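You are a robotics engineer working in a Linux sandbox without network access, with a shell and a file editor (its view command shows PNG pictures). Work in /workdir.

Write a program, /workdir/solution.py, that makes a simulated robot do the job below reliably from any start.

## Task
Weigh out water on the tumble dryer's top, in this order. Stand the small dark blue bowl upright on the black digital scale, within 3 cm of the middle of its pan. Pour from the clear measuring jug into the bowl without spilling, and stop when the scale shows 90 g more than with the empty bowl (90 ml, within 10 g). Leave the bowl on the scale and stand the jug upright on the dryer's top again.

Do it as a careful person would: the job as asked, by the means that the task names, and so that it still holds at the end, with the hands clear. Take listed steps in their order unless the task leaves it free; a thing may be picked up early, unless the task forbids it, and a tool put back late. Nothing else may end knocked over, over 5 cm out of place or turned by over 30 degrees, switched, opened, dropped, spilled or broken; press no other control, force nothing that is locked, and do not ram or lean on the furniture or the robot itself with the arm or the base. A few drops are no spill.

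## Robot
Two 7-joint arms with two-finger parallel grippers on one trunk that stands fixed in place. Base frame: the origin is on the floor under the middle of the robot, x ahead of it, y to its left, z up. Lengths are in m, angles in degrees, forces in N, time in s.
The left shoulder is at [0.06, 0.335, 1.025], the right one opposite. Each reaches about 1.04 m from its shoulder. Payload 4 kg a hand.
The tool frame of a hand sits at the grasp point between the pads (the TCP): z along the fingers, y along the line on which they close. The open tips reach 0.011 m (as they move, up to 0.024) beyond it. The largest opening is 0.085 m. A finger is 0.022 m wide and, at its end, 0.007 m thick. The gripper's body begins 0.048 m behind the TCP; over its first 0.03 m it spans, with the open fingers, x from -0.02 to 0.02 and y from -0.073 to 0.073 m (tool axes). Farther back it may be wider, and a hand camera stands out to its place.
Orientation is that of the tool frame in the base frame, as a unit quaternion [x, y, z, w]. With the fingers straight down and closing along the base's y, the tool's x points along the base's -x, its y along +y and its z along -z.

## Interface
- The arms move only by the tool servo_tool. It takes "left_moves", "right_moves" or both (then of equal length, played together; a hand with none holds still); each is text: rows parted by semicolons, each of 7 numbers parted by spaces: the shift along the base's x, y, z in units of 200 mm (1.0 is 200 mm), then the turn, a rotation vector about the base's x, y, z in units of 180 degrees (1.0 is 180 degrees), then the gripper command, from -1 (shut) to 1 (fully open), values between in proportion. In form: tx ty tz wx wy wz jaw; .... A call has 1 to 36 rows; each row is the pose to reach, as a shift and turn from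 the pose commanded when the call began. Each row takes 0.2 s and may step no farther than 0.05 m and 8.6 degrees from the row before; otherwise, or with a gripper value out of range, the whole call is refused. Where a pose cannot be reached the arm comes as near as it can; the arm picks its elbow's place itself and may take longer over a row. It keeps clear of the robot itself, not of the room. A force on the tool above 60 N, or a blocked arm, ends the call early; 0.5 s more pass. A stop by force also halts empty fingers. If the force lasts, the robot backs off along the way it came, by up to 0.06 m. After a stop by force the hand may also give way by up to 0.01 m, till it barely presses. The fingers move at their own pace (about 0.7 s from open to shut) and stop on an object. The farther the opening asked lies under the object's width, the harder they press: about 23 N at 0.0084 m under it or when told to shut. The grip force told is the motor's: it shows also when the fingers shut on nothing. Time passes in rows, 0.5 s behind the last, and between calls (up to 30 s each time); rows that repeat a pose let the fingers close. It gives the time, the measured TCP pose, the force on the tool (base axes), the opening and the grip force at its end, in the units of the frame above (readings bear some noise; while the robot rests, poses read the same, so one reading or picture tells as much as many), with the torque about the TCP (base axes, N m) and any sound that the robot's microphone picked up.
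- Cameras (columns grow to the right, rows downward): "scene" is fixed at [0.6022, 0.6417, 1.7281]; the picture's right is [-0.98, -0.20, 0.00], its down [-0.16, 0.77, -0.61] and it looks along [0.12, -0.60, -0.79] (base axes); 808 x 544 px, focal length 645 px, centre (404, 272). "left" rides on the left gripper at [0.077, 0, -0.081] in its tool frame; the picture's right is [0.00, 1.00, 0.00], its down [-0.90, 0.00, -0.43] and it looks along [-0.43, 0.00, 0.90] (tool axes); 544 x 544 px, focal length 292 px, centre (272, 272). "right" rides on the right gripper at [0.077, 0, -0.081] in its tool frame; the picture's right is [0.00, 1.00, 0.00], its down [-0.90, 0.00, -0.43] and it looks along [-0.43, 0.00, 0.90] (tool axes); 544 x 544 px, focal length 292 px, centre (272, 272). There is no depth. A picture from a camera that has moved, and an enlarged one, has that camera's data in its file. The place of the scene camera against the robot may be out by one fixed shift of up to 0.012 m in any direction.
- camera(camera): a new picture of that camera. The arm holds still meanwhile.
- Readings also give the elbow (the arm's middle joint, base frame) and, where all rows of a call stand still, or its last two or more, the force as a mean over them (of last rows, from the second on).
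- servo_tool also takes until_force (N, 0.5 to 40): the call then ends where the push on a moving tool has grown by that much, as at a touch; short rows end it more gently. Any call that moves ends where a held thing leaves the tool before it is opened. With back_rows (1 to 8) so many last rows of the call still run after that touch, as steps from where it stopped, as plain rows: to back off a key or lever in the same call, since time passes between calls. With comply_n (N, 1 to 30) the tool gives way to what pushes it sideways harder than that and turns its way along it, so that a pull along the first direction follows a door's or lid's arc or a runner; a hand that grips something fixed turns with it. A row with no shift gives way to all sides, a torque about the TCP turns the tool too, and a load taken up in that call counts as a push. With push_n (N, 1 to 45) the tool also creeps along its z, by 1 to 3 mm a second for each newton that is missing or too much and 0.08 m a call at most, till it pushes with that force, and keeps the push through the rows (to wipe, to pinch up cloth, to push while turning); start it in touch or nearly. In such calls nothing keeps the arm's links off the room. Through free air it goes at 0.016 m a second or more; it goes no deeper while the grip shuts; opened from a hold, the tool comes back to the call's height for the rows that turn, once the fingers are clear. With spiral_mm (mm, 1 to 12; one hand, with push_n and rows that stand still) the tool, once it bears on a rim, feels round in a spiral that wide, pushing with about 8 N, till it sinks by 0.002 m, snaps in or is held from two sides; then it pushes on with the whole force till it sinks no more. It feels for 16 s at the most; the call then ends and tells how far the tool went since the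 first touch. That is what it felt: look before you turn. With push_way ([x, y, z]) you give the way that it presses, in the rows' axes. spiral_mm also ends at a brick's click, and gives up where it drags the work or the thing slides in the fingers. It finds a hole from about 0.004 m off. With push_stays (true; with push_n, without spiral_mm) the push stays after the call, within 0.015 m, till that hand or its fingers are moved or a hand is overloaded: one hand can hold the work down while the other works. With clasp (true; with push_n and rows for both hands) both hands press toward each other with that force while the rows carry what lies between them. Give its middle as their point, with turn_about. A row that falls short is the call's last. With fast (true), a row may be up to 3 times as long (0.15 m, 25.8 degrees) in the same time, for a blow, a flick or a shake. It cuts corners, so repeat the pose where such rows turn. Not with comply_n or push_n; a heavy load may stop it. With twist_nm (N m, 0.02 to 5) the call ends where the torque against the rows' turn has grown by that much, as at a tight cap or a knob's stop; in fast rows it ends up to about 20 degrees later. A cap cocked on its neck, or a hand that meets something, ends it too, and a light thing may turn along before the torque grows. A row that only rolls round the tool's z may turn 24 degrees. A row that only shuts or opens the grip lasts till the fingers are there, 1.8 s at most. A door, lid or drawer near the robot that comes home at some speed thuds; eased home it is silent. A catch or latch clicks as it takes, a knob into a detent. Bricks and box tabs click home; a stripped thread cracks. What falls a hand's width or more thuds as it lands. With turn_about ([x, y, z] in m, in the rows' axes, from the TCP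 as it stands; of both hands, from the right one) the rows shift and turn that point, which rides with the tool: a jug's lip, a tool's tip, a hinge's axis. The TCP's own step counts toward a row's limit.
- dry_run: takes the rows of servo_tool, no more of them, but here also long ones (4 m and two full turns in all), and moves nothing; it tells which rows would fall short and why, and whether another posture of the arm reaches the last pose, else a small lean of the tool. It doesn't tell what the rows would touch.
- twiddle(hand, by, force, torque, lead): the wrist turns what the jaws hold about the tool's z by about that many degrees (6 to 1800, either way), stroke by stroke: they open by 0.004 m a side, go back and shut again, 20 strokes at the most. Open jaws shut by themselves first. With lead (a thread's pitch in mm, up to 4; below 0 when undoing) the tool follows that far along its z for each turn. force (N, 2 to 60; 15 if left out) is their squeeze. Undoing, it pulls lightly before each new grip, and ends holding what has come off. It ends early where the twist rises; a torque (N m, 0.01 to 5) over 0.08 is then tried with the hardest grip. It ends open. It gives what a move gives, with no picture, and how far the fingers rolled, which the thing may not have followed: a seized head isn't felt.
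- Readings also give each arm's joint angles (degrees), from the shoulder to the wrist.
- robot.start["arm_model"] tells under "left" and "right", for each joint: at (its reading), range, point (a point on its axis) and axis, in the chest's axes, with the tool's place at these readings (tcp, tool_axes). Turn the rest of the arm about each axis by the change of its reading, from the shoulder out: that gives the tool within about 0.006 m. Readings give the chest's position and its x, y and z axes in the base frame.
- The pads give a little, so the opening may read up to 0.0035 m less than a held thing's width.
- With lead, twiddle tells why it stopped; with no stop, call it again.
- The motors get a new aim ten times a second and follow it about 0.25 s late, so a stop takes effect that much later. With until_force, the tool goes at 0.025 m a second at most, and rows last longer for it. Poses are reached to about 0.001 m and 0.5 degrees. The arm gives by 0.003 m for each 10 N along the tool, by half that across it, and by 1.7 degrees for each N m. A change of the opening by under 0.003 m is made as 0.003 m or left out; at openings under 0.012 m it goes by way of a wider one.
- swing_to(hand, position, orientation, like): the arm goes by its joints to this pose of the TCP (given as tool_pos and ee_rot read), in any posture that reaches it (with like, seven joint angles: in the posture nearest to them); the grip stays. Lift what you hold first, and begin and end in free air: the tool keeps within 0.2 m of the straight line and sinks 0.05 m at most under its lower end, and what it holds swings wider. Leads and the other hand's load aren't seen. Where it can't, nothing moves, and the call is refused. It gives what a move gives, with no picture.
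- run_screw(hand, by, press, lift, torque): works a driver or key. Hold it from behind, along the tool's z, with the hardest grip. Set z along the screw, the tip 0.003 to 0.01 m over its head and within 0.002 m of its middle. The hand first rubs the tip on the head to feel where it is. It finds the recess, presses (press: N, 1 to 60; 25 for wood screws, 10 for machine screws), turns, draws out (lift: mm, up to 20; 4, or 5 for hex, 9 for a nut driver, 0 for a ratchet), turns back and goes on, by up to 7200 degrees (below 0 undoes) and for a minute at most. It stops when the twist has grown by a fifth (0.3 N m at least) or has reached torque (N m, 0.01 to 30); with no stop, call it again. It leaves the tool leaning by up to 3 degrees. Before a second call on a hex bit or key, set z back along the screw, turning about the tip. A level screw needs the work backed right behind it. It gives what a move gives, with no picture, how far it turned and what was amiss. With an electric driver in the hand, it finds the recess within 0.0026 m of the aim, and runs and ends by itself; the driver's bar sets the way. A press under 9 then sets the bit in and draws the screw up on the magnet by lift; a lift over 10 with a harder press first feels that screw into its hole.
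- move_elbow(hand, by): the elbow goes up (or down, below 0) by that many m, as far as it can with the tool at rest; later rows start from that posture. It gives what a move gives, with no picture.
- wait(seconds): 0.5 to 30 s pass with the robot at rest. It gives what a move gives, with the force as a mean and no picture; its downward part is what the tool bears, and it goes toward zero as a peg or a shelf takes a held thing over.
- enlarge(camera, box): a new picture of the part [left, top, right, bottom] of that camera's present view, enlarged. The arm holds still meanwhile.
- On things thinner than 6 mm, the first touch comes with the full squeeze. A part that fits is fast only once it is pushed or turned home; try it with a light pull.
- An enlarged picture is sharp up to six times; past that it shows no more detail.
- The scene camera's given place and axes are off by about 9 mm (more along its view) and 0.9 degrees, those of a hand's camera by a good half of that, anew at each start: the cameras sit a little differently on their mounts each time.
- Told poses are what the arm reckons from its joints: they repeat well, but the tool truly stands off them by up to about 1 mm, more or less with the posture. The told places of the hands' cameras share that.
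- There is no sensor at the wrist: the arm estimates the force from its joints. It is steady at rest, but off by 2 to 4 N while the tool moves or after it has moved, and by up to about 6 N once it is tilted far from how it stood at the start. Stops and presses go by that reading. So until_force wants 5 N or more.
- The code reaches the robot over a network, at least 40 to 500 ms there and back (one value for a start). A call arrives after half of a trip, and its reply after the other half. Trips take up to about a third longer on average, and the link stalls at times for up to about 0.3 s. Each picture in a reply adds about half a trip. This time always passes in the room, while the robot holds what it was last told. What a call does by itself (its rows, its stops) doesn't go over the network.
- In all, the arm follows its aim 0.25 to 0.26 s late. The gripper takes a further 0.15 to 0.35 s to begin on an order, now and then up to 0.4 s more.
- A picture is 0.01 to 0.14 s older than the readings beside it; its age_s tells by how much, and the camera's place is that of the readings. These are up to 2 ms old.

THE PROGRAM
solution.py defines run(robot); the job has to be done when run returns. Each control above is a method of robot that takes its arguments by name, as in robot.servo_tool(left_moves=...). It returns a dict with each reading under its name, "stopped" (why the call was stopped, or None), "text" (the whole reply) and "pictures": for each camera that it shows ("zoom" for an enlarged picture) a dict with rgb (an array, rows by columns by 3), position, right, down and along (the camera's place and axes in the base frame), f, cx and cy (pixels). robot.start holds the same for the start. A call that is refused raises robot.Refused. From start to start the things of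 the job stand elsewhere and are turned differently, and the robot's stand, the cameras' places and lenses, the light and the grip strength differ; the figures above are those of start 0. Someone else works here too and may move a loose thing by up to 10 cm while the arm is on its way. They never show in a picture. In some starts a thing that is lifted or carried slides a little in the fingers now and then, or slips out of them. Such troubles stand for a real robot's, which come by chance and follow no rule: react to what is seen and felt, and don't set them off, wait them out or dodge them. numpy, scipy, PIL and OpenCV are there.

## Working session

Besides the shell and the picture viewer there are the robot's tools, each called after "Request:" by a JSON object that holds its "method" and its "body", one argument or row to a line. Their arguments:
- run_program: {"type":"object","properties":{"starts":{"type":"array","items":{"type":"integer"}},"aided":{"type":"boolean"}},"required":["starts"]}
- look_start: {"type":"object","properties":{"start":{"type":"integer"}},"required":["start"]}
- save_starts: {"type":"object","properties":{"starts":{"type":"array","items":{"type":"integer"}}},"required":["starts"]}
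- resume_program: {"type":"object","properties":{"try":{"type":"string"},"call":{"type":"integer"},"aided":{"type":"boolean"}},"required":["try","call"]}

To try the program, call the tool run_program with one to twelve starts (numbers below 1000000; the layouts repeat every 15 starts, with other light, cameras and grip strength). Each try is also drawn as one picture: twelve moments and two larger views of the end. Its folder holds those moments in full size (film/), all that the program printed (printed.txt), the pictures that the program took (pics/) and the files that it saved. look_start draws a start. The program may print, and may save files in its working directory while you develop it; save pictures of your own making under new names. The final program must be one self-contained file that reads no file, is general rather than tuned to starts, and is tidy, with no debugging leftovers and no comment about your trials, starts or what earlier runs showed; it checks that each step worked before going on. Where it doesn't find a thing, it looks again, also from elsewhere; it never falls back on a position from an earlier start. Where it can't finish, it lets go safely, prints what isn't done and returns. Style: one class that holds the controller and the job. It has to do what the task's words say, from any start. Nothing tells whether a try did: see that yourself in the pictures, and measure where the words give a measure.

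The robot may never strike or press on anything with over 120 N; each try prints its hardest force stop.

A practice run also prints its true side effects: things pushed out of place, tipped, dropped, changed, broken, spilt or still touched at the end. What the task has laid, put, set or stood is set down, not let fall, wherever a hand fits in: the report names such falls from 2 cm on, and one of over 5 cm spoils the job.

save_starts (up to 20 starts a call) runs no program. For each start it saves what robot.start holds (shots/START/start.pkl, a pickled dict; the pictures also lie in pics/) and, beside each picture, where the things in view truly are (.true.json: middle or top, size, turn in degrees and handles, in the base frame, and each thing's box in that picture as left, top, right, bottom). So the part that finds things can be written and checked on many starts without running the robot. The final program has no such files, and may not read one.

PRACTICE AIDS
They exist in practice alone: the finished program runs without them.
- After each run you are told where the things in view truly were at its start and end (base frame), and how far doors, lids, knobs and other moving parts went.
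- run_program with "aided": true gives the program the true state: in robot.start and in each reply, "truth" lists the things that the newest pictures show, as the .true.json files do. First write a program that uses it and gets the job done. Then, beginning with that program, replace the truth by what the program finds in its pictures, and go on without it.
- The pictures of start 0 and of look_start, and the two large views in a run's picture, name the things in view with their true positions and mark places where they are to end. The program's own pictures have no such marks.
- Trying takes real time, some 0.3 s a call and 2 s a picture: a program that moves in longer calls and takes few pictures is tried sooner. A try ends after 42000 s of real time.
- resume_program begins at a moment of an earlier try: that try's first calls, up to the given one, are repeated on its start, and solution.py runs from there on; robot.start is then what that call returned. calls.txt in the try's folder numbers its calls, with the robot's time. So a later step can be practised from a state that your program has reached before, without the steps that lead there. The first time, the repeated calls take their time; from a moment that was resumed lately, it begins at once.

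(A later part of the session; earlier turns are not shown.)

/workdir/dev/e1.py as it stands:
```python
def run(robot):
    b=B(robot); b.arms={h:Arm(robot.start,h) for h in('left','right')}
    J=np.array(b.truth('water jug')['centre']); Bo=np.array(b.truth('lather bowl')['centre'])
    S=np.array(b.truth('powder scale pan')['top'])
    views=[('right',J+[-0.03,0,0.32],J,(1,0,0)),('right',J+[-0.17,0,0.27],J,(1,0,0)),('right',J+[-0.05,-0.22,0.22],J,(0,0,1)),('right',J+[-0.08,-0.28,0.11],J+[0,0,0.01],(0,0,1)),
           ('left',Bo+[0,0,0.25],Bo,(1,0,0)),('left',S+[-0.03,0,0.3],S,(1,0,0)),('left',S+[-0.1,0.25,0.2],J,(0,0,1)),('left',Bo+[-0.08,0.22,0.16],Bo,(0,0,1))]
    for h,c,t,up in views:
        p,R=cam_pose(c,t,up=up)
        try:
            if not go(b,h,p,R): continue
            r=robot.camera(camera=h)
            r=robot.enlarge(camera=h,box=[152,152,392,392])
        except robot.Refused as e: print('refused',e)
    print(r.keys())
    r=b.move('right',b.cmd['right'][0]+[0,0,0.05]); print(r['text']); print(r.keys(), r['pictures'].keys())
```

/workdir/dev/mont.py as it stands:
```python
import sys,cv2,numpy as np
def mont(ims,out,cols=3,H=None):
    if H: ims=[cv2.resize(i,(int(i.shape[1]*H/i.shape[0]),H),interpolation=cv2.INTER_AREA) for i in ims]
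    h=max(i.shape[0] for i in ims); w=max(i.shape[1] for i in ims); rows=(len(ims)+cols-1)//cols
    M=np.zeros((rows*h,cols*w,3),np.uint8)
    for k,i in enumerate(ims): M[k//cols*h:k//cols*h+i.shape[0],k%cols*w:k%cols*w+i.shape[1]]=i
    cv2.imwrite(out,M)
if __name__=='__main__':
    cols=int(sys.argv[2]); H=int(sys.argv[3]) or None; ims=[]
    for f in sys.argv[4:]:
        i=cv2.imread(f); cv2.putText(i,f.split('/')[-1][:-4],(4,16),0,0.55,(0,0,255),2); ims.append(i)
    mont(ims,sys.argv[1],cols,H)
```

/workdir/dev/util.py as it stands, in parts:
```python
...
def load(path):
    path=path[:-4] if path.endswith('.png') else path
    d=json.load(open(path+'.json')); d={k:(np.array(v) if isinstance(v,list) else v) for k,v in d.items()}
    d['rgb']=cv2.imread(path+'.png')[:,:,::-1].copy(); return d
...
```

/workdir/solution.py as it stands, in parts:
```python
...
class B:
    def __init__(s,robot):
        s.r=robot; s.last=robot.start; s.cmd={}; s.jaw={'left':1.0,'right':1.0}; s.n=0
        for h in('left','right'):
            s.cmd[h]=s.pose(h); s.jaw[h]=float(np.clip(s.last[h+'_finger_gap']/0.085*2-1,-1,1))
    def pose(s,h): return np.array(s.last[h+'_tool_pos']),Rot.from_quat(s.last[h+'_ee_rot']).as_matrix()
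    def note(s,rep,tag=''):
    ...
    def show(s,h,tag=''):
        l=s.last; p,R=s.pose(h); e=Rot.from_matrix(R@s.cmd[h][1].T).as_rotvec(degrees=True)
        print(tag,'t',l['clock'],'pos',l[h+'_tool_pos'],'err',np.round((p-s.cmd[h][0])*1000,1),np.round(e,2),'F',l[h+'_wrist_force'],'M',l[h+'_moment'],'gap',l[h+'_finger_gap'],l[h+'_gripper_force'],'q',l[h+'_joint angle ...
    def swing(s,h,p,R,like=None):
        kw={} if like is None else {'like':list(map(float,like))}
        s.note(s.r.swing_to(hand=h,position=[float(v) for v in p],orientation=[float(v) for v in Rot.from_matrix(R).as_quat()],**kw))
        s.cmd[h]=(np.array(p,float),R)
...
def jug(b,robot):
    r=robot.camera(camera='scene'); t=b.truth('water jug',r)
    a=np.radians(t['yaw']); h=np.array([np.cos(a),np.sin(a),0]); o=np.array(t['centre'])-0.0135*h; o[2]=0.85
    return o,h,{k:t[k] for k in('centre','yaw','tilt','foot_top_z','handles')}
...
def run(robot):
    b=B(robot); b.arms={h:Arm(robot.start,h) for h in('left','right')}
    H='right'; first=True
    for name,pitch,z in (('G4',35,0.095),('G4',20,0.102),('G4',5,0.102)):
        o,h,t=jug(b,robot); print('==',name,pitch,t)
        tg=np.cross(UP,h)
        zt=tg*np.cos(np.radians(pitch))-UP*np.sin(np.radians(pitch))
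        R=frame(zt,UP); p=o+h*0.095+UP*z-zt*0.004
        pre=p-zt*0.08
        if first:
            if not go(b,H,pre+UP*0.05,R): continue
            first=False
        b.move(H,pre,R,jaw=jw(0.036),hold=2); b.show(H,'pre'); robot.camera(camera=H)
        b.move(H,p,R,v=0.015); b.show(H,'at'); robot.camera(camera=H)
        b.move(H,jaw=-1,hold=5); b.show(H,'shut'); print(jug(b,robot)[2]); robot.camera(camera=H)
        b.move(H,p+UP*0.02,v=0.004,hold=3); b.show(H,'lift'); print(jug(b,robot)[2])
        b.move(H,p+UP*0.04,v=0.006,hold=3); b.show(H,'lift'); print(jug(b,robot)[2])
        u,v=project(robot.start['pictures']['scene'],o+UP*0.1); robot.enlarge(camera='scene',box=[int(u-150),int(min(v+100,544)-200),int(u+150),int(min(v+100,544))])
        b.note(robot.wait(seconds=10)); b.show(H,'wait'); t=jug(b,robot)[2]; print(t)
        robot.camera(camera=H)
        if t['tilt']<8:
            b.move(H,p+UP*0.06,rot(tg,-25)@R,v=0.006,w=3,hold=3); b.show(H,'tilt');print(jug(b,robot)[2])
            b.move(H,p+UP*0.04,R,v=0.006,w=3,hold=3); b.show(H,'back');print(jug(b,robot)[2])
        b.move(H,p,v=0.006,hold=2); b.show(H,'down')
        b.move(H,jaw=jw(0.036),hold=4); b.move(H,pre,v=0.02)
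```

View /tmp/a.png

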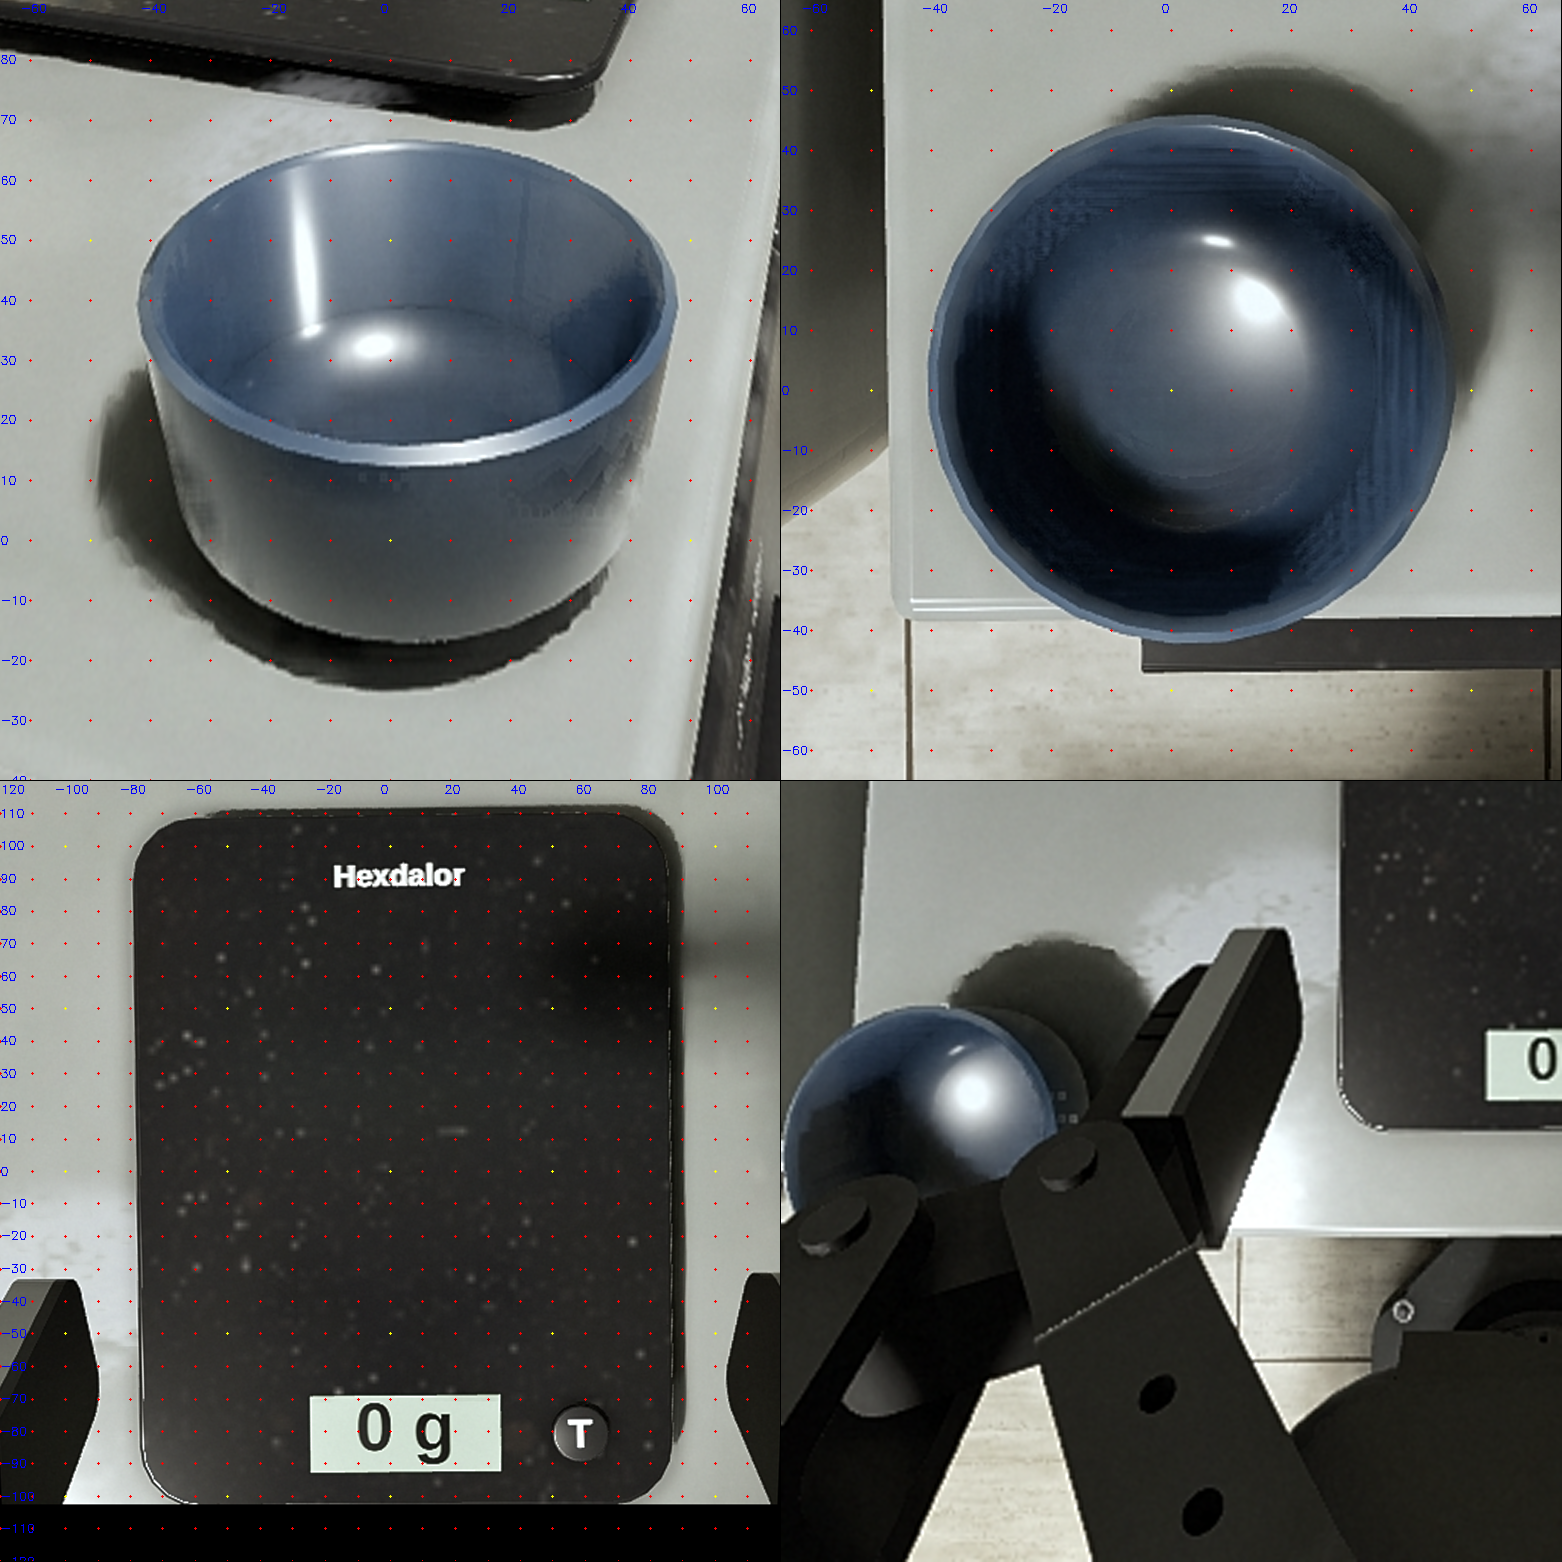

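```bash
cd /workdir/dev && cat > a1.py <<'EOF'
import pickle
import numpy as np, cv2
from scipy.spatial.transform import Rotation
UP=np.array([0.,0.,1.]); TOP=0.85; PAN=0.868
def unit(v):
    v=np.asarray(v,float); return v/np.linalg.norm(v)
def heading(deg): return np.array([np.cos(np.radians(deg)),np.sin(np.radians(deg)),0.])
def azimuth(v): return np.degrees(np.arctan2(v[1],v[0]))
def wrap(d): return (d+180)%360-180
def turn(axis,deg): return Rotation.from_rotvec(unit(axis)*np.radians(deg)).as_matrix()
def frame(z,x):
    z=unit(z); x=np.asarray(x,float); x=unit(x-z*(x@z)); return np.column_stack([x,np.cross(z,x),z])
def pose(p,R=np.eye(3)):
    T=np.eye(4); T[:3,:3]=R; T[:3,3]=p; return T
def moved(T,d): return pose(d)@T
def inv(T): return np.linalg.inv(T)
def project(pic,P):
    d=np.asarray(P,float)-pic['position']; z=d@np.asarray(pic['along'])
    return np.stack([pic['cx']+pic['f']*(d@np.asarray(pic['right']))/z,pic['cy']+pic['f']*(d@np.asarray(pic['down']))/z],-1)
SH={'left':np.array([.06,.335,1.025]),'right':np.array([.06,-.335,1.025])}
CAM=pose([0.077,0,-0.081],frame([-0.43,0,0.90],[1,0,0]))
class W:
    def __init__(s,robot):
        s.robot=robot; s.state=robot.start; s.aim={h:s.tool(h) for h in SH}; s.gap={h:s.state[h+'_finger_gap'] for h in SH}; s.known={}; s.n=0; s.learn(robot.start)
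    def learn(s,r):
        for t in r.get('truth',[]): s.known[t['name']]=t
    def tool(s,h): return pose(s.state[h+'_tool_pos'],Rotation.from_quat(s.state[h+'_ee_rot']).as_matrix())
    def show(s,h,tag=''):
        l=s.state; T=s.tool(h); e=Rotation.from_matrix(T[:3,:3]@s.aim[h][:3,:3].T).as_rotvec(degrees=True)
        print(tag,'t',l['clock'],l[h+'_tool_pos'],'err',np.round((T[:3,3]-s.aim[h][:3,3])*1000,1),np.round(e,2),'F',l[h+'_wrist_force'],'M',l[h+'_moment'],'gap',l[h+'_finger_gap'],'q',np.round(l[h+'_joint angles']).astype(int),l['stopped'] or '')
    def text(s,h,poses):
        T0=s.aim[h]; jaw=np.clip(s.gap[h]/0.085*2-1,-1,1)
        return ';'.join(' '.join('%.6f'%v for v in np.r_[(T[:3,3]-T0[:3,3])/0.2,Rotation.from_matrix(T[:3,:3]@T0[:3,:3].T).as_rotvec()/np.pi,jaw]) for T in poses)
    def steps(s,A,goals,speed,spin):
        out=[]
        for B in goals:
            rv=Rotation.from_matrix(B[:3,:3]@A[:3,:3].T).as_rotvec(); d=B[:3,3]-A[:3,3]
            n=max(1,int(np.ceil(max(np.linalg.norm(d)/speed,np.degrees(np.linalg.norm(rv))/spin)*5-1e-6)))
            out+=[pose(A[:3,3]+d*k/n,Rotation.from_rotvec(rv*k/n).as_matrix()@A[:3,:3]) for k in range(1,n+1)]; A=B
        return out
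    def move(s,h,*goals,speed=0.15,spin=30,gap=None,hold=0,**kw):
        if gap is not None: s.gap[h]=gap
        rows=s.steps(s.aim[h],goals or [s.aim[h]],speed,spin); rows+=rows[-1:]*hold
        for i in range(0,len(rows),36):
            s.state=s.robot.servo_tool(**{h+'_moves':s.text(h,rows[i:i+36])},**kw); s.aim[h]=rows[i:i+36][-1]
            if s.state['stopped']: print('STOP',s.state['stopped']); s.aim[h]=s.tool(h); return False
        return True
    def dry(s,h,*goals):
        r=s.robot.dry_run(**{h+'_moves':s.text(h,goals)}); print('dry',{k:v for k,v in r.items() if k!='truth'})
    def swing(s,h,T,like):
        s.state=s.robot.swing_to(hand=h,position=T[:3,3].tolist(),orientation=Rotation.from_matrix(T[:3,:3]).as_quat().tolist(),like=like); s.aim[h]=T; s.show(h,'swing')
    def shot(s,cam,tag,at=None,radius=0.1):
        if at is None: r=s.robot.camera(camera=cam); pic=r['pictures'][cam]
        else:
            base=s.robot.start['pictures'][cam]
            if cam!='scene':
                C=s.tool(cam)@CAM; base=dict(base,position=C[:3,3],right=C[:3,1],down=-C[:3,0],along=C[:3,2])
            u,v=project(base,at); w=base['f']*radius/np.linalg.norm(at-base['position']); H,Wd=base['rgb'].shape[:2]
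            r=s.robot.enlarge(camera=cam,box=[int(np.clip(u-w,0,Wd-20)),int(np.clip(v-w,0,H-20)),int(np.clip(u+w,20,Wd)),int(np.clip(v+w,20,H))]); pic=r['pictures']['zoom']
        s.learn(r); s.n+=1
        pickle.dump(dict(pic=dict(pic,rgb=cv2.imencode('.png',pic['rgb'])[1]),cam=cam,tag=tag,truth=dict(s.known),tool=None if cam=='scene' else s.tool(cam),gap=s.state.get(cam+'_finger_gap')),open('d%03d_%s_%s.pkl'%(s.n,cam,tag),'wb'))
        return pic
    def view(s,eye,target,top=(1,0,0)): return pose(eye,frame(np.subtract(target,eye),top))@inv(CAM)
    def reach(s,h,T): return np.linalg.norm(T[:3,3]-0.3095*T[:3,2]-SH[h])
    def jug(s):
        t=s.known['water jug']; o=np.array(t['centre'])-0.0135*heading(t['yaw']); o[2]=TOP; print('jug',t['centre'],t['yaw'],t['tilt']); return pose(o,turn(UP,t['yaw']))
    def pinch(s,foot,az,radius,height,taper,lean,overlap):
        u=heading(az); d=-np.cos(np.radians(taper))*UP-np.sin(np.radians(taper))*u; t=np.cross(UP,u); l=np.radians(lean)
        z=np.cos(l)*d+np.sin(l)*t; x=np.sign(lean)*(np.cos(l)*t-np.sin(l)*d)
        return pose(foot+u*radius+UP*height+d*overlap/2*np.cos(l)+(overlap/2-0.023)*z,frame(z,x))
    def bowl_step(s):
        h='left'; s.swing(h,s.view([0.62,0.15,1.29],[0.62,0.15,TOP]),[15,15,-15,80,15,60,-35]); s.shot(h,'over')
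        B=np.array(s.known['lather bowl']['centre']); B[2]=TOP; P=np.array(s.known['powder scale pan']['top'])
        s.shot(h,'bowl',B+UP*0.04,0.08); s.shot(h,'scale',P-[0.018,0,0],0.15)
        best=None
        for lean in (20,30,40,50,58):
          for sg in (1,-1):
            for az in range(0,360,5):
                G=s.pinch(B,az,0.041,0.043,14,sg*lean,0.022)
                off=abs(wrap(azimuth(G[:3,2])-azimuth(B-SH[h])))
                r=max(s.reach(h,G),s.reach(h,moved(G,UP*0.07)))
                c=lean+off*0.3+max(0,r-0.70)*1500+(5 if G[1,3]<B[1] else 0)
                if best is None or c<best[0]: best=(c,G,lean*sg,az,r)
        G=best[1]; print('bowl grip',best[2:])
        D=moved(G,P-B)
        s.dry(h,moved(G,UP*0.08),G,moved(G,UP*0.035),moved(D,UP*0.017),D)
        s.move(h,moved(G,UP*0.08),gap=0.036); s.show(h,'hover'); s.shot(h,'bowlhover')
        s.move(h,G,speed=0.06); s.show(h,'at'); s.move(h,gap=0,hold=3); s.show(h,'shut'); s.shot(h,'bowlshut'); print(s.known['lather bowl'])
        s.move(h,moved(G,UP*0.035),speed=0.05); s.show(h,'lift'); s.shot(h,'bowllift'); print(s.known['lather bowl'])
        s.move(h,moved(D,UP*0.017),speed=0.1); s.show(h,'over'); s.shot(h,'bowlover'); print(s.known['lather bowl'])
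        s.move(h,moved(D,UP*0.0005),speed=0.02); s.show(h,'down')
        s.move(h,gap=0.03,hold=3); s.move(h,moved(D,UP*0.07),speed=0.08); s.show(h,'up'); s.shot(h,'bowlleft');print(s.known['lather bowl'])
        s.move(h,s.view(P+[-0.09,0.10,0.33],P+[-0.07,0.0,0]),gap=0.085); s.show(h,'read'); s.shot(h,'placed'); s.shot(h,'bowlon',P+UP*0.04,0.08); s.shot(h,'lcd',P-[0.104,0,0],0.045)
        s.P=P; s.B=np.array(s.known['lather bowl']['centre']); s.B[2]=PAN
        s.move(h,s.view(P+[-0.12,0.24,0.30],P+[-0.10,0.0,0])); s.show(h,'read')
    def look_jug(s,first=False):
        h='right'
        if first:
            s.swing(h,s.view([0.62,-0.2,1.30],[0.62,-0.2,TOP]),[15,12,-3,85,11,54,-22]); s.shot(h,'over')
        else: s.shot('scene','all')
        J=s.jug(); o=J[:3,3]
        s.move(h,s.view(o+[-0.10,-0.02,0.40],o+[-0.05,0,0.1]),gap=0.085); s.show(h,'look'); s.shot(h,'jugwide'); s.shot(h,'jug',o+UP*0.1,0.125); s.shot('scene','jug',o+UP*0.07,0.125)
        return s.jug()
    def turn_jug(s,J,spot):
        h='right'; o=J[:3,3]; H=azimuth(J[:3,0]); best=None
        for goal in (-80,-65,-95):
          for delta in (wrap(goal-H),wrap(goal-H)-360*np.sign(wrap(goal-H))):
            for frac in (1,0.75,0.5):
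              for lean in (15,-15,25,-25,35,-35):
                for a in list(range(50,126,15))+list(range(-50,-126,-15)):
                    G=inv(J)@s.pinch(o,H+a,0.058,0.145,4,lean,0.03)
                    path=[pose(o+(spot-o)*k,turn(UP,H+delta*frac*k))@G for k in np.linspace(0,1,9)]
                    r=max(s.reach(h,moved(T,UP*0.05)) for T in path); off=max(abs(wrap(azimuth(T[:3,2])-10)) for T in path)
                    c=abs(delta)*0.1+(1-frac)*100+abs(lean)*0.3+max(0,r-0.70)*2000+max(0,off-60)*0.5+max(0,off-100)*5+abs(goal+80)*0.3
                    if best is None or c<best[0]: best=(c,path,delta,frac,lean,a,r,off)
        path=best[1]; print('turn',best[2:])
        s.dry(h,moved(path[0],UP*0.06),path[0],*[moved(T,UP*0.015) for T in path],path[-1],moved(path[-1],UP*0.06))
        s.move(h,moved(path[0],UP*0.07),gap=0.036); s.show(h,'hover'); s.shot(h,'rimhover')
        s.move(h,path[0],speed=0.06); s.move(h,gap=0,hold=3); s.show(h,'shut'); s.shot(h,'rimshut'); s.jug()
        s.move(h,moved(path[0],UP*0.015),speed=0.02,hold=2); s.show(h,'lift'); s.shot(h,'rimlift'); s.jug()
        s.move(h,*[moved(T,UP*0.015) for T in path[1:]],speed=0.05,spin=25); s.show(h,'turned'); s.shot(h,'rimturned'); s.jug()
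        s.move(h,path[-1],speed=0.02); s.show(h,'down'); s.move(h,gap=0.03,hold=3); s.move(h,moved(path[-1],UP*0.07),speed=0.08)
    def take_jug(s,J):
        h='right'; pitch=np.radians(15); z=np.array([0,np.cos(pitch),-np.sin(pitch)])
        G=J@pose(np.array([0.095,0,0.100])-0.010*z,frame(z,UP)); pre=moved(G,-G[:3,2]*0.09)
        s.move(h,s.view([0.55,-0.3,1.25],[0.65,-0.3,TOP]))
        s.swing(h,pose([pre[0,3]-0.03,pre[1,3],1.10],pre[:3,:3]),[-15,50,-30,110,-3,-63,28])
        s.move(h,pre,gap=0.028); s.show(h,'pre'); s.shot(h,'handlepre')
        s.move(h,G,speed=0.05); s.show(h,'at'); s.shot(h,'handleat'); s.jug()
        s.move(h,gap=0,hold=3); s.show(h,'shut'); s.shot(h,'handleshut'); J=s.jug()
        s.G=inv(J)@G; s.J0=J
        s.move(h,moved(G,UP*0.025),speed=0.02,hold=2); s.show(h,'lift'); s.shot(h,'handlelift'); s.jug()
    def pour_pose(s,tilt):
        P=90; R=turn(heading(P+90),tilt-3)@turn(UP,P+180); Rt=turn(heading(P+90),tilt)@turn(UP,P+180); lip=np.array([-0.073,0,0.145])
        z=np.interp(tilt,[0,25,35,45,60],[1.02,0.995,0.977,0.962,0.945]); back=np.interp(tilt,[0,25],[0.05,0.015])
        L=s.B-heading(P)*back; L[2]=z
        grip=L-Rt@lip+Rt@s.G[:3,3]
        return pose(grip,R@s.G[:3,:3])
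    def pour(s):
        h='right'; lcd=s.P-[0.104,0,0]
        s.move(h,s.pour_pose(3),speed=0.06); s.show(h,'carry'); s.shot('left','held'); s.jug()
        s.move(h,*[s.pour_pose(t) for t in range(5,31,5)],speed=0.06,spin=10); s.show(h,'30'); s.shot('left','held'); s.shot('scene','held',s.B+[0,-0.06,0.08],0.16); s.jug()
    def run(s):
        s.bowl_step()
        J=s.look_jug(True); spot=s.P+[-0.05,-0.21,0]; spot[2]=TOP
        for k in range(3):
            if -115<azimuth(J[:3,0])<-45: break
            s.turn_jug(J,spot); J=s.look_jug()
        s.take_jug(J); s.pour()
def run(robot):
    W(robot).run()
EOF
cp a1.py ../solution.py
```

```text
(no output)
```

Request:
{"method": "run_program", "body": {
  "starts": [11],
  "aided": true
}}

```text
start 11: the program ran to its end; ended at 131 s after 80 calls; force stops 0; side effects: water jug is still touched; picture: runs/006_start11/film.png
truly, at the start (base frame, m): lather bowl middle [0.859, 0.218, 0.871], turned -175.0 degrees; powder scale pan top [0.768, 0.07, 0.868], turned -90.0 degrees; water jug middle [0.749, -0.139, 0.922], turned 73.0 degrees; tumble dryer top top [0.882, 0.05, 0.85], turned -90.0 degrees; powder scale tare button middle [0.664, 0.015, 0.869], slid to -0.0 (shut 0.0, open 0.002)
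truly, at the end (base frame, m): lather bowl middle [0.768, 0.069, 0.889], turned -176.0 degrees; powder scale pan top [0.768, 0.07, 0.868], turned -90.0 degrees; water jug middle [0.768, -0.057, 0.965], turned -90.0 degrees; tumble dryer top top [0.882, 0.05, 0.85], turned -90.0 degrees; kettle switch middle [0.903, -0.128, 0.888], turned to 0.0 degrees (shut 0.0, open 14.0); powder scale tare button middle [0.664, 0.015, 0.869], slid to -0.0 (shut 0.0, open 0.002); kettle lid middle [1.001, -0.076, 1.065], turned to -0.0 degrees (shut 0.0, open 82.0); powder scale middle [0.75, 0.07, 0.859], turned -90.0 degrees; kettle middle [1.0, -0.104, 0.964], turned -90.0 degrees; kettle base middle [1.0, -0.072, 0.861], turned -90.0 degrees; tumble dryer water tank middle [0.665, 0.238, 0.768], slid to 0.0 (shut 0.0, open 0.2); tumble dryer power button middle [0.591, -0.1, 0.76], slid to -0.0 (shut 0.0, open 0.002); vinegar bowl middle [0.74, -0.41, 0.876], turned -90.0 degrees; tumble dryer program dial middle [0.583, 0.055, 0.776], turned to 0.0 degrees (shut 0.0, open 315.0); washing machine soap drawer middle [0.684, -0.395, 0.77], slid to 0.0 (shut 0.0, open 0.2); kettle base cord middle [1.125, -0.26, 0.883]
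truly, parts that move: powder scale tare button slides from 0 (shut) to 2 (open) mm: -0 at the start, -0 to -0 on the way, -0 at the end; tumble dryer program dial turns from 0 (shut) to 315 (open) degrees: 0 at the start, 0 to 0 on the way, 0 at the end; tumble dryer water tank slides from 0 (shut) to 200 (open) mm: 0 at the start, 0 to 0 on the way, 0 at the end; kettle lid turns from 0 (shut) to 82 (open) degrees: -0 at the start, -0 to -0 on the way, -0 at the end; kettle switch turns from 0 (shut) to 14 (open) degrees: 0 at the start, 0 to 0 on the way, 0 at the end; tumble dryer power button slides from 0 (shut) to 2 (open) mm: -0 at the start, -0 to -0 on the way, -0 at the end; tumble dryer start button slides from 0 (shut) to 2 (open) mm: -0 at the start, -0 to -0 on the way, -0 at the end; washing machine soap drawer slides from 0 (shut) to 200 (open) mm: 0 at the start, 0 to 0 on the way, 0 at the end
'pictures': {}}
hover t 80.7 [0.7265, -0.1954, 1.0593] err [0.4 0.9 1. ] [ 0.14 -0.28  0.07] F [0.1, 0.3, 0.4] M [-0.03, 0.01, 0.05] gap 0.0355 q [ 17  43  22  44 -21  81   9] 
shut t 86.3 [0.7258, -0.1964, 0.9886] err [-0.3 -0.1  0.3] [-0.24 -0.08  0.14] F [-2.7, 1.3, 3.0] M [-0.27, -0.04, 0.07] gap 0.0058 q [ 18  44  20  56 -21  69  11] 
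jug [0.731, -0.147, 0.923] -32.0 0
lift t 88.9 [0.7265, -0.1968, 1.0031] err [ 0.4 -0.5 -0.2] [-0.25  0.04  0.15] F [-0.4, 0.6, -5.8] M [-0.52, -0.01, -0.02] gap 0.0058 q [ 18  44  20  53 -20  71  10] 
jug [0.731, -0.148, 0.937] -32.0 0
turned t 93.3 [0.6792, -0.1822, 1.003] err [-0.2  0.5 -0.3] [0.06 0.53 0.16] F [-0.1, 1.0, -4.5] M [-0.34, 0.34, 0.04] gap 0.0058 q [ 37  43  41  61 -19  72 -44] 
jug [0.721, -0.156, 0.936] -83.0 1
down t 95.5 [0.6793, -0.1829, 0.9888] err [-0.1 -0.2  0.5] [-0.01 -0.06  0.04] F [0.6, -0.4, -2.4] M [-0.29, 0.58, 0.07] gap 0.0058 q [ 38  43  41  64 -19  69 -44] 
jug [0.721, -0.155, 0.922] -83.0 0
look t 102.6 [0.6025, -0.1539, 1.1402] err [-0.2  0.3  0.5] [-0.16 -0.07 -0.17] F [0.2, -0.2, 3.0] M [0.04, 0.28, -0.03] gap 0.0851 q [ 52  13  37  87   0  48 -19] 
jug [0.721, -0.155, 0.922] -83.0 0
swing t 111.2 [0.6054, -0.2474, 1.1002] err [0.3 0.3 0.2] [0.03 0.07 0.11] F [-0.2, 3.2, 1.9] M [-0.16, 0.25, -0.46] gap 0.0851 q [-24  14 -39 134 -15 -42  18] 
pre t 113.0 [0.6349, -0.2478, 0.9759] err [-0.2 -0.1  0. ] [-0.14  0.22  0.13] F [-1.5, 1.6, 2.4] M [-0.05, 0.34, -0.21] gap 0.0275 q [-15  41 -33 137  -9 -70  23] 
at t 116.1 [0.7212, -0.2374, 0.9522] err [-0.1 -0.3 -0.4] [-0.14  0.22  0.13] F [-1.8, 0.6, 2.6] M [-0.32, 0.35, -0.16] gap 0.0275 q [-13  48 -31 121  -8 -61  26] 
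jug [0.721, -0.155, 0.922] -83.0 0
shut t 118.8 [0.7216, -0.2371, 0.9529] err [ 0.3 -0.   0.3] [0.85 0.28 0.17] F [-1.2, 2.2, 3.1] M [0.38, 0.18, -0.29] gap 0.0099 q [-14  48 -32 121  -8 -61  25] 
jug [0.721, -0.156, 0.923] -83.0 0
lift t 121.9 [0.7213, -0.2378, 0.9772] err [-0.  -0.7 -0.4] [-0.35 -0.05  0.24] F [-1.5, 0.4, -6.0] M [-0.88, 0.09, -0.14] gap 0.0099 q [-14  44 -32 121 -10 -58  25] 
jug [0.721, -0.157, 0.943] -83.0 3
carry t 125.1 [0.7586, -0.1455, 0.983] err [ 0.1  0.3 -0.4] [0.04 0.11 0.32] F [-0.9, 1.1, -4.4] M [-0.77, 0.36, -0.11] gap 0.0099 q [  5  47 -30 107 -35 -59  36] 
jug [0.768, -0.067, 0.948] -90.0 3
30 t 129.6 [0.7588, -0.1122, 1.0322] err [ 0.3 -0.4 -0.6] [ 0.03 -0.28  0.07] F [1.0, 0.5, -5.0] M [-0.45, 0.36, -0.18] gap 0.0099 q [ 18  43 -22 100 -52 -59  69] 
jug [0.768, -0.057, 0.965] -90.0 30
```

```bash
cd /workdir; d=$(ls -d runs/* | tail -1); ls $d; cut -c1-330 $d/printed.txt | sed "s/'name': 'lather bowl', //; s/'size': \[0.092, 0.088, 0.043\], //"; tail -3 $d/calls.txt
```

```text
calls.txt
d001_left_over.pkl
d002_left_bowl.pkl
d003_left_scale.pkl
d004_left_bowlhover.pkl
d005_left_bowlshut.pkl
d006_left_bowllift.pkl
d007_left_bowlover.pkl
d008_left_bowlleft.pkl
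d009_left_placed.pkl
d010_left_bowlon.pkl
d011_left_lcd.pkl
d012_right_over.pkl
d013_right_jugwide.pkl
d014_right_jug.pkl
d015_scene_jug.pkl
d016_right_rimhover.pkl
d017_right_rimshut.pkl
d018_right_rimlift.pkl
d019_right_rimturned.pkl
d020_scene_all.pkl
d021_right_jugwide.pkl
d022_right_jug.pkl
d023_scene_jug.pkl
d024_right_rimhover.pkl
d025_right_rimshut.pkl
d026_right_rimlift.pkl
d027_right_rimturned.pkl
d028_scene_all.pkl
d029_right_jugwide.pkl
d030_right_jug.pkl
d031_scene_jug.pkl
d032_right_handlepre.pkl
d033_right_handleat.pkl
d034_right_handleshut.pkl
d035_right_handlelift.pkl
d036_left_held.pkl
d037_left_held.pkl
d038_scene_held.pkl
film
film.png
pics
printed.txt
solution.py
swing t 10.1 [0.5856, 0.1503, 1.1834] err [ 0.2  0.3 -0.3] [ 0.03 -0.12 -0.11] F [0.2, 0.5, -0.1] M [-0.31, -0.06, -0.11] gap 0.0851 q [ 23  16  -3  68  12  73 -26] 
bowl grip (-20, 115, np.float64(0.6914615725227))
dry {'stopped': None, 'text': 'every row is in reach', 'every row is in reach': '', 'pictures': {}}
hover t 15.0 [0.838, 0.2541, 0.973] err [ 0.1  0.5 -0.9] [ 0.12  0.04 -0.12] F [-0.4, -0.9, 0.2] M [-0.17, -0.15, 0.01] gap 0.0365 q [  5  54   1  39  -3  63 -31] 
at t 17.9 [0.8376, 0.2539, 0.8939] err [-0.3  0.3 -0. ] [ 0.06 -0.1  -0.25] F [0.0, -0.7, 0.7] M [-0.15, 0.11, -0.01] gap 0.0368 q [  5  56   1  49  -3  51 -31] 
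shut t 20.1 [0.8376, 0.2539, 0.893] err [-0.3  0.3 -0.9] [ 0.17 -0.07 -0.22] F [-0.4, -0.2, 1.1] M [-0.14, 0.08, 0.04] gap 0.0083 q [  5  56   1  49  -3  51 -31] 
{'centre': [0.86, 0.217, 0.873], 'yaw': -175.0, 'tilt': 4, 'foot_top_z': [0.849, 0.898]}
lift t 22.2 [0.8379, 0.2539, 0.9297] err [0.  0.3 0.8] [ 0.17 -0.07 -0.22] F [0.7, 0.8, -0.9] M [-0.24, 0.09, -0.07] gap 0.0083 q [  5  55   1  45  -3  56 -31] 
{'centre': [0.86, 0.217, 0.91], 'yaw': -175.0, 'tilt': 4, 'foot_top_z': [0.885, 0.935]}
over t 25.4 [0.7471, 0.1062, 0.9292] err [0.2 0.6 0.3] [ 0.06 -0.1  -0.25] F [-0.1, -0.6, -1.5] M [-0.12, 0.15, 0.12] gap 0.0083 q [ 23  46   6  64   0  46 -47] 
{'centre': [0.769, 0.069, 0.909], 'yaw': -175.0, 'tilt': 4, 'foot_top_z': [0.884, 0.934]}
down t 27.6 [0.7467, 0.1055, 0.912] err [-0.2 -0.1 -0.4] [ 0.17 -0.07 -0.22] F [-0.3, -1.5, -0.7] M [0.14, -0.11, 0.27] gap 0.0083 q [ 23  47   6  66   0  44 -47] 
up t 31.4 [0.7468, 0.1056, 0.9826] err [-0.1 -0.   0.7] [ 0.17 -0.07 -0.22] F [0.2, -0.7, -0.3] M [-0.04, -0.05, -0.03] gap 0.0304 q [ 23  44   6  58   0  54 -47] 
{'centre': [0.768, 0.069, 0.889], 'yaw': -176.0, 'tilt': 0, 'foot_top_z': [0.868, 0.911]}
read t 34.4 [0.6498, 0.1387, 1.0949] err [0.1 0.1 0.4] [ 0.01  0.04 -0.07] F [0.5, 0.6, 1.4] M [-0.21, 0.06, -0.07] gap 0.0851 q [  9  21  -7  81  -6  46 -17] 
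read t 37.5 [0.6188, 0.2414, 1.0839] err [-0.2 -1.2  0.2] [ 0.09 -0.19  0.03] F [0.7, 0.5, 0.4] M [-0.21, 0.12, -0.18] gap 0.0851 q [-27  20 -21  95 -44  47  24] 
swing t 46.4 [0.585, -0.1997, 1.1939] err [-0.4  0.3  0.2] [ 0.03  0.24 -0.11] F [-0.1, -0.1, 2.0] M [-0.13, 0.14, -0.03] gap 0.0851 q [ 24  14   9  69   5  73 -17] 
jug [0.749, -0.139, 0.922] 73.0 0
look t 48.3 [0.6285, -0.1636, 1.1401] err [0.1 1.  0.4] [-0.12  0.17  0.09] F [-0.7, 0.4, 2.5] M [-0.03, 0.14, -0.07] gap 0.0851 q [ 27  15   8  82   8  49 -24] 
jug [0.749, -0.139, 0.922] 73.0 0
turn (np.float64(-138.0), 0.75, 35, -110, np.float64(0.6895019993335796), np.float64(54.81081875777221))
dry {'stopped': None, 'text': 'every row is in reach', 'every row is in reach': '', 'pictures': {}}
hover t 53.2 [0.7888, -0.1904, 1.0598] err [ 0.5 -0.2  0.5] [-0.05 -0.12 -0.05] F [-1.1, -0.6, 2.8] M [-0.12, -0.01, 0.04] gap 0.0358 q [ -7  51 -22  36 -12  73  50] 
shut t 58.0 [0.788, -0.1899, 0.9896] err [-0.3  0.3  0.3] [-0.26 -0.51 -0.03] F [-0.8, 1.5, 1.6] M [-0.36, -0.13, 0.03] gap 0.0064 q [ -9  52 -23  49 -12  61  54] 
jug [0.749, -0.14, 0.923] 74.0 0
lift t 60.6 [0.7892, -0.1908, 1.0033] err [ 0.9 -0.6 -1. ] [-0.07  0.24 -0.06] F [0.7, 1.3, -7.0] M [-0.52, -0.32, 0.03] gap 0.0064 q [ -9  52 -22  45 -12  65  53] 
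jug [0.75, -0.14, 0.937] 74.0 1
turned t 66.6 [0.6704, -0.1727, 1.0035] err [-0.2  0.4 -0.8] [-0.06  0.97  0.01] F [0.5, 0.1, -5.7] M [-0.14, 0.54, 0.03] gap 0.0064 q [ 53  44  47  70   0  61 -71] 
jug [0.729, -0.147, 0.937] -30.0 1
down t 68.7 [0.6703, -0.1731, 0.9891] err [-0.3 -0.  -0.2] [-0.05 -0.12 -0.01] F [-0.2, -0.1, -4.9] M [-0.26, 0.52, 0.05] gap 0.0064 q [ 54  45  47  73   1  57 -73] 
jug [0.729, -0.146, 0.922] -29.0 0
look t 75.9 [0.6007, -0.1521, 1.1409] err [0.2 0.  1.2] [-0.15  0.17  0.2 ] F [-0.2, -0.1, 3.5] M [0.02, 0.2, 0.03] gap 0.0851 q [ 49  12  32  87   2  49 -21] 
jug [0.729, -0.146, 0.922] -29.0 0
turn (np.float64(-51.0), 1, 15, -50, np.float64(0.676362379541802), np.float64(35.40782241882272))
dry {'stopped': None, 'text': 'every row is in reach', 'every row is in reach': '', 'pictures': {}}
hover t 80.7 [0.7265, -0.1954, 1.0593] err [0.4 0.9 1. ] [ 0.14 -0.28  0.07] F [0.1, 0.3, 0.4] M [-0.03, 0.01, 0.05] gap 0.0355 q [ 17  43  22  44 -21  81   9] 
shut t 86.3 [0.7258, -0.1964, 0.9886] err [-0.3 -0.1  0.3] [-0.24 -0.08  0.14] F [-2.7, 1.3, 3.0] M [-0.27, -0.04, 0.07] gap 0.0058 q [ 18  44  20  56 -21  69  11] 
jug [0.731, -0.147, 0.923] -32.0 0
lift t 88.9 [0.7265, -0.1968, 1.0031] err [ 0.4 -0.5 -0.2] [-0.25  0.04  0.15] F [-0.4, 0.6, -5.8] M [-0.52, -0.01, -0.02] gap 0.0058 q [ 18  44  20  53 -20  71  10] 
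jug [0.731, -0.148, 0.937] -32.0 0
turned t 93.3 [0.6792, -0.1822, 1.003] err [-0.2  0.5 -0.3] [0.06 0.53 0.16] F [-0.1, 1.0, -4.5] M [-0.34, 0.34, 0.04] gap 0.0058 q [ 37  43  41  61 -19  72 -44] 
jug [0.721, -0.156, 0.936] -83.0 1
down t 95.5 [0.6793, -0.1829, 0.9888] err [-0.1 -0.2  0.5] [-0.01 -0.06  0.04] F [0.6, -0.4, -2.4] M [-0.29, 0.58, 0.07] gap 0.0058 q [ 38  43  41  64 -19  69 -44] 
jug [0.721, -0.155, 0.922] -83.0 0
look t 102.6 [0.6025, -0.1539, 1.1402] err [-0.2  0.3  0.5] [-0.16 -0.07 -0.17] F [0.2, -0.2, 3.0] M [0.04, 0.28, -0.03] gap 0.0851 q [ 52  13  37  87   0  48 -19] 
jug [0.721, -0.155, 0.922] -83.0 0
swing t 111.2 [0.6054, -0.2474, 1.1002] err [0.3 0.3 0.2] [0.03 0.07 0.11] F [-0.2, 3.2, 1.9] M [-0.16, 0.25, -0.46] gap 0.0851 q [-24  14 -39 134 -15 -42  18] 
pre t 113.0 [0.6349, -0.2478, 0.9759] err [-0.2 -0.1  0. ] [-0.14  0.22  0.13] F [-1.5, 1.6, 2.4] M [-0.05, 0.34, -0.21] gap 0.0275 q [-15  41 -33 137  -9 -70  23] 
at t 116.1 [0.7212, -0.2374, 0.9522] err [-0.1 -0.3 -0.4] [-0.14  0.22  0.13] F [-1.8, 0.6, 2.6] M [-0.32, 0.35, -0.16] gap 0.0275 q [-13  48 -31 121  -8 -61  26] 
jug [0.721, -0.155, 0.922] -83.0 0
shut t 118.8 [0.7216, -0.2371, 0.9529] err [ 0.3 -0.   0.3] [0.85 0.28 0.17] F [-1.2, 2.2, 3.1] M [0.38, 0.18, -0.29] gap 0.0099 q [-14  48 -32 121  -8 -61  25] 
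jug [0.721, -0.156, 0.923] -83.0 0
lift t 121.9 [0.7213, -0.2378, 0.9772] err [-0.  -0.7 -0.4] [-0.35 -0.05  0.24] F [-1.5, 0.4, -6.0] M [-0.88, 0.09, -0.14] gap 0.0099 q [-14  44 -32 121 -10 -58  25] 
jug [0.721, -0.157, 0.943] -83.0 3
carry t 125.1 [0.7586, -0.1455, 0.983] err [ 0.1  0.3 -0.4] [0.04 0.11 0.32] F [-0.9, 1.1, -4.4] M [-0.77, 0.36, -0.11] gap 0.0099 q [  5  47 -30 107 -35 -59  36] 
jug [0.768, -0.067, 0.948] -90.0 3
30 t 129.6 [0.7588, -0.1122, 1.0322] err [ 0.3 -0.4 -0.6] [ 0.03 -0.28  0.07] F [1.0, 0.5, -5.0] M [-0.45, 0.36, -0.18] gap 0.0099 q [ 18  43 -22 100 -52 -59  69] 
jug [0.768, -0.057, 0.965] -90.0 30
78 129.6 s servo_tool
79 129.9 s camera
80 130.4 s enlarge
```

View /workdir/runs/006_start11/film.png

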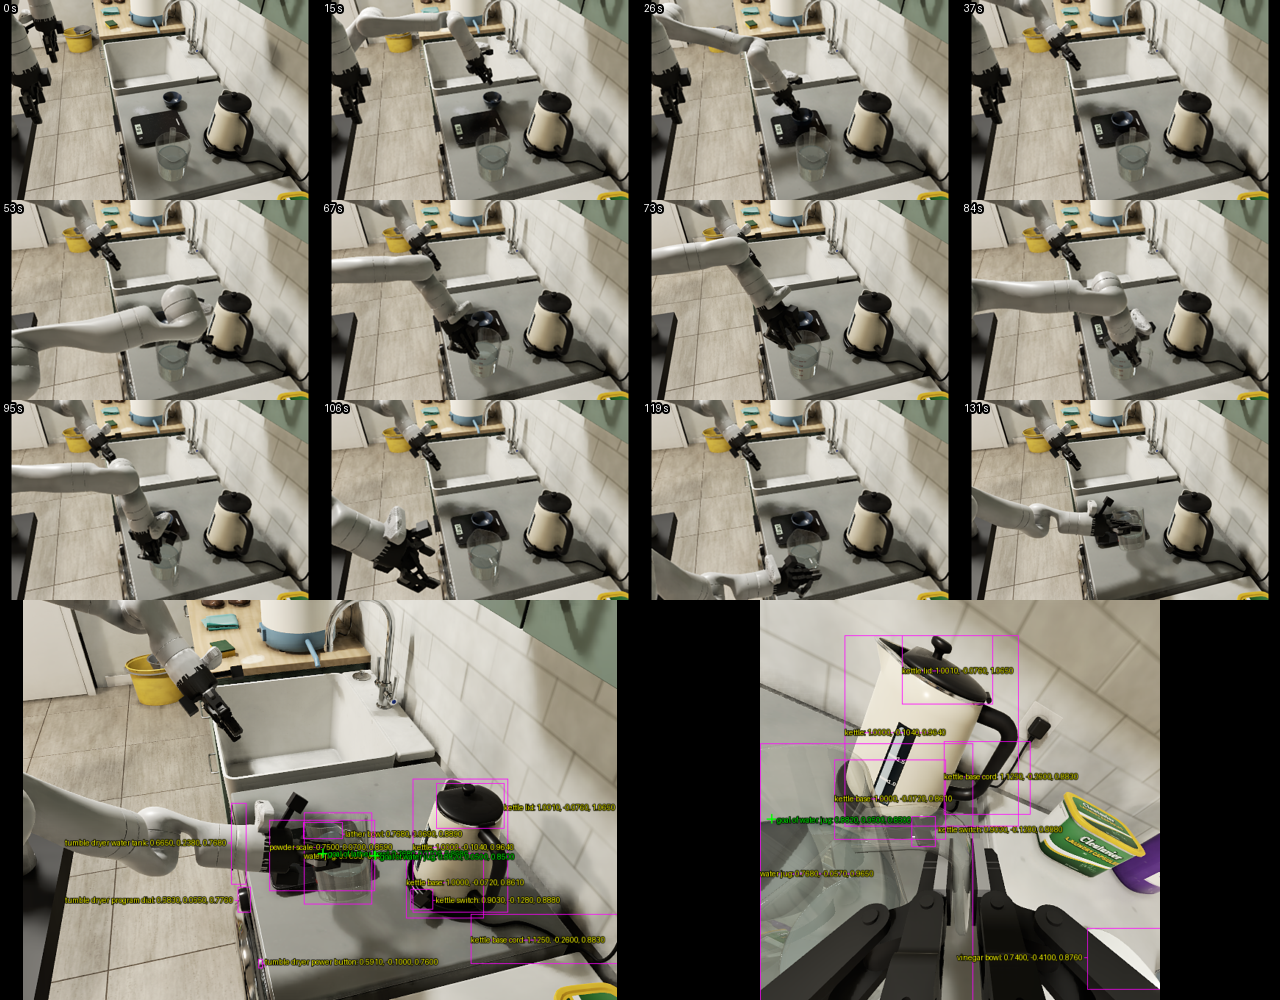

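```bash
cd /workdir/dev; cat >> util.py <<'EOF'
import pickle
def ld(f):
    d=pickle.load(open(f,'rb')); d['pic']['rgb']=cv2.imdecode(d['pic']['rgb'],1); d['file']=f; return d
def lab(im,t):
    im=np.ascontiguousarray(im); cv2.putText(im,t,(4,16),0,0.55,(0,0,255),2); return im
def showd(files,out='/tmp/a.png',cols=4,H=400): mont([lab(ld(f)['pic']['rgb'][:,:,::-1],f.split('/')[-2][:3]+' '+f.split('/')[-1][:-4]) for f in files],out,cols,H)
EOF
python3 -c "
from util import *
f=sorted(glob.glob('../runs/006*/d*.pkl')); showd([f[i-1] for i in (1,2,4,5,7,9,11,12,14,16,17,30,32,34,36,37)])"
```

```text
(no output)
```

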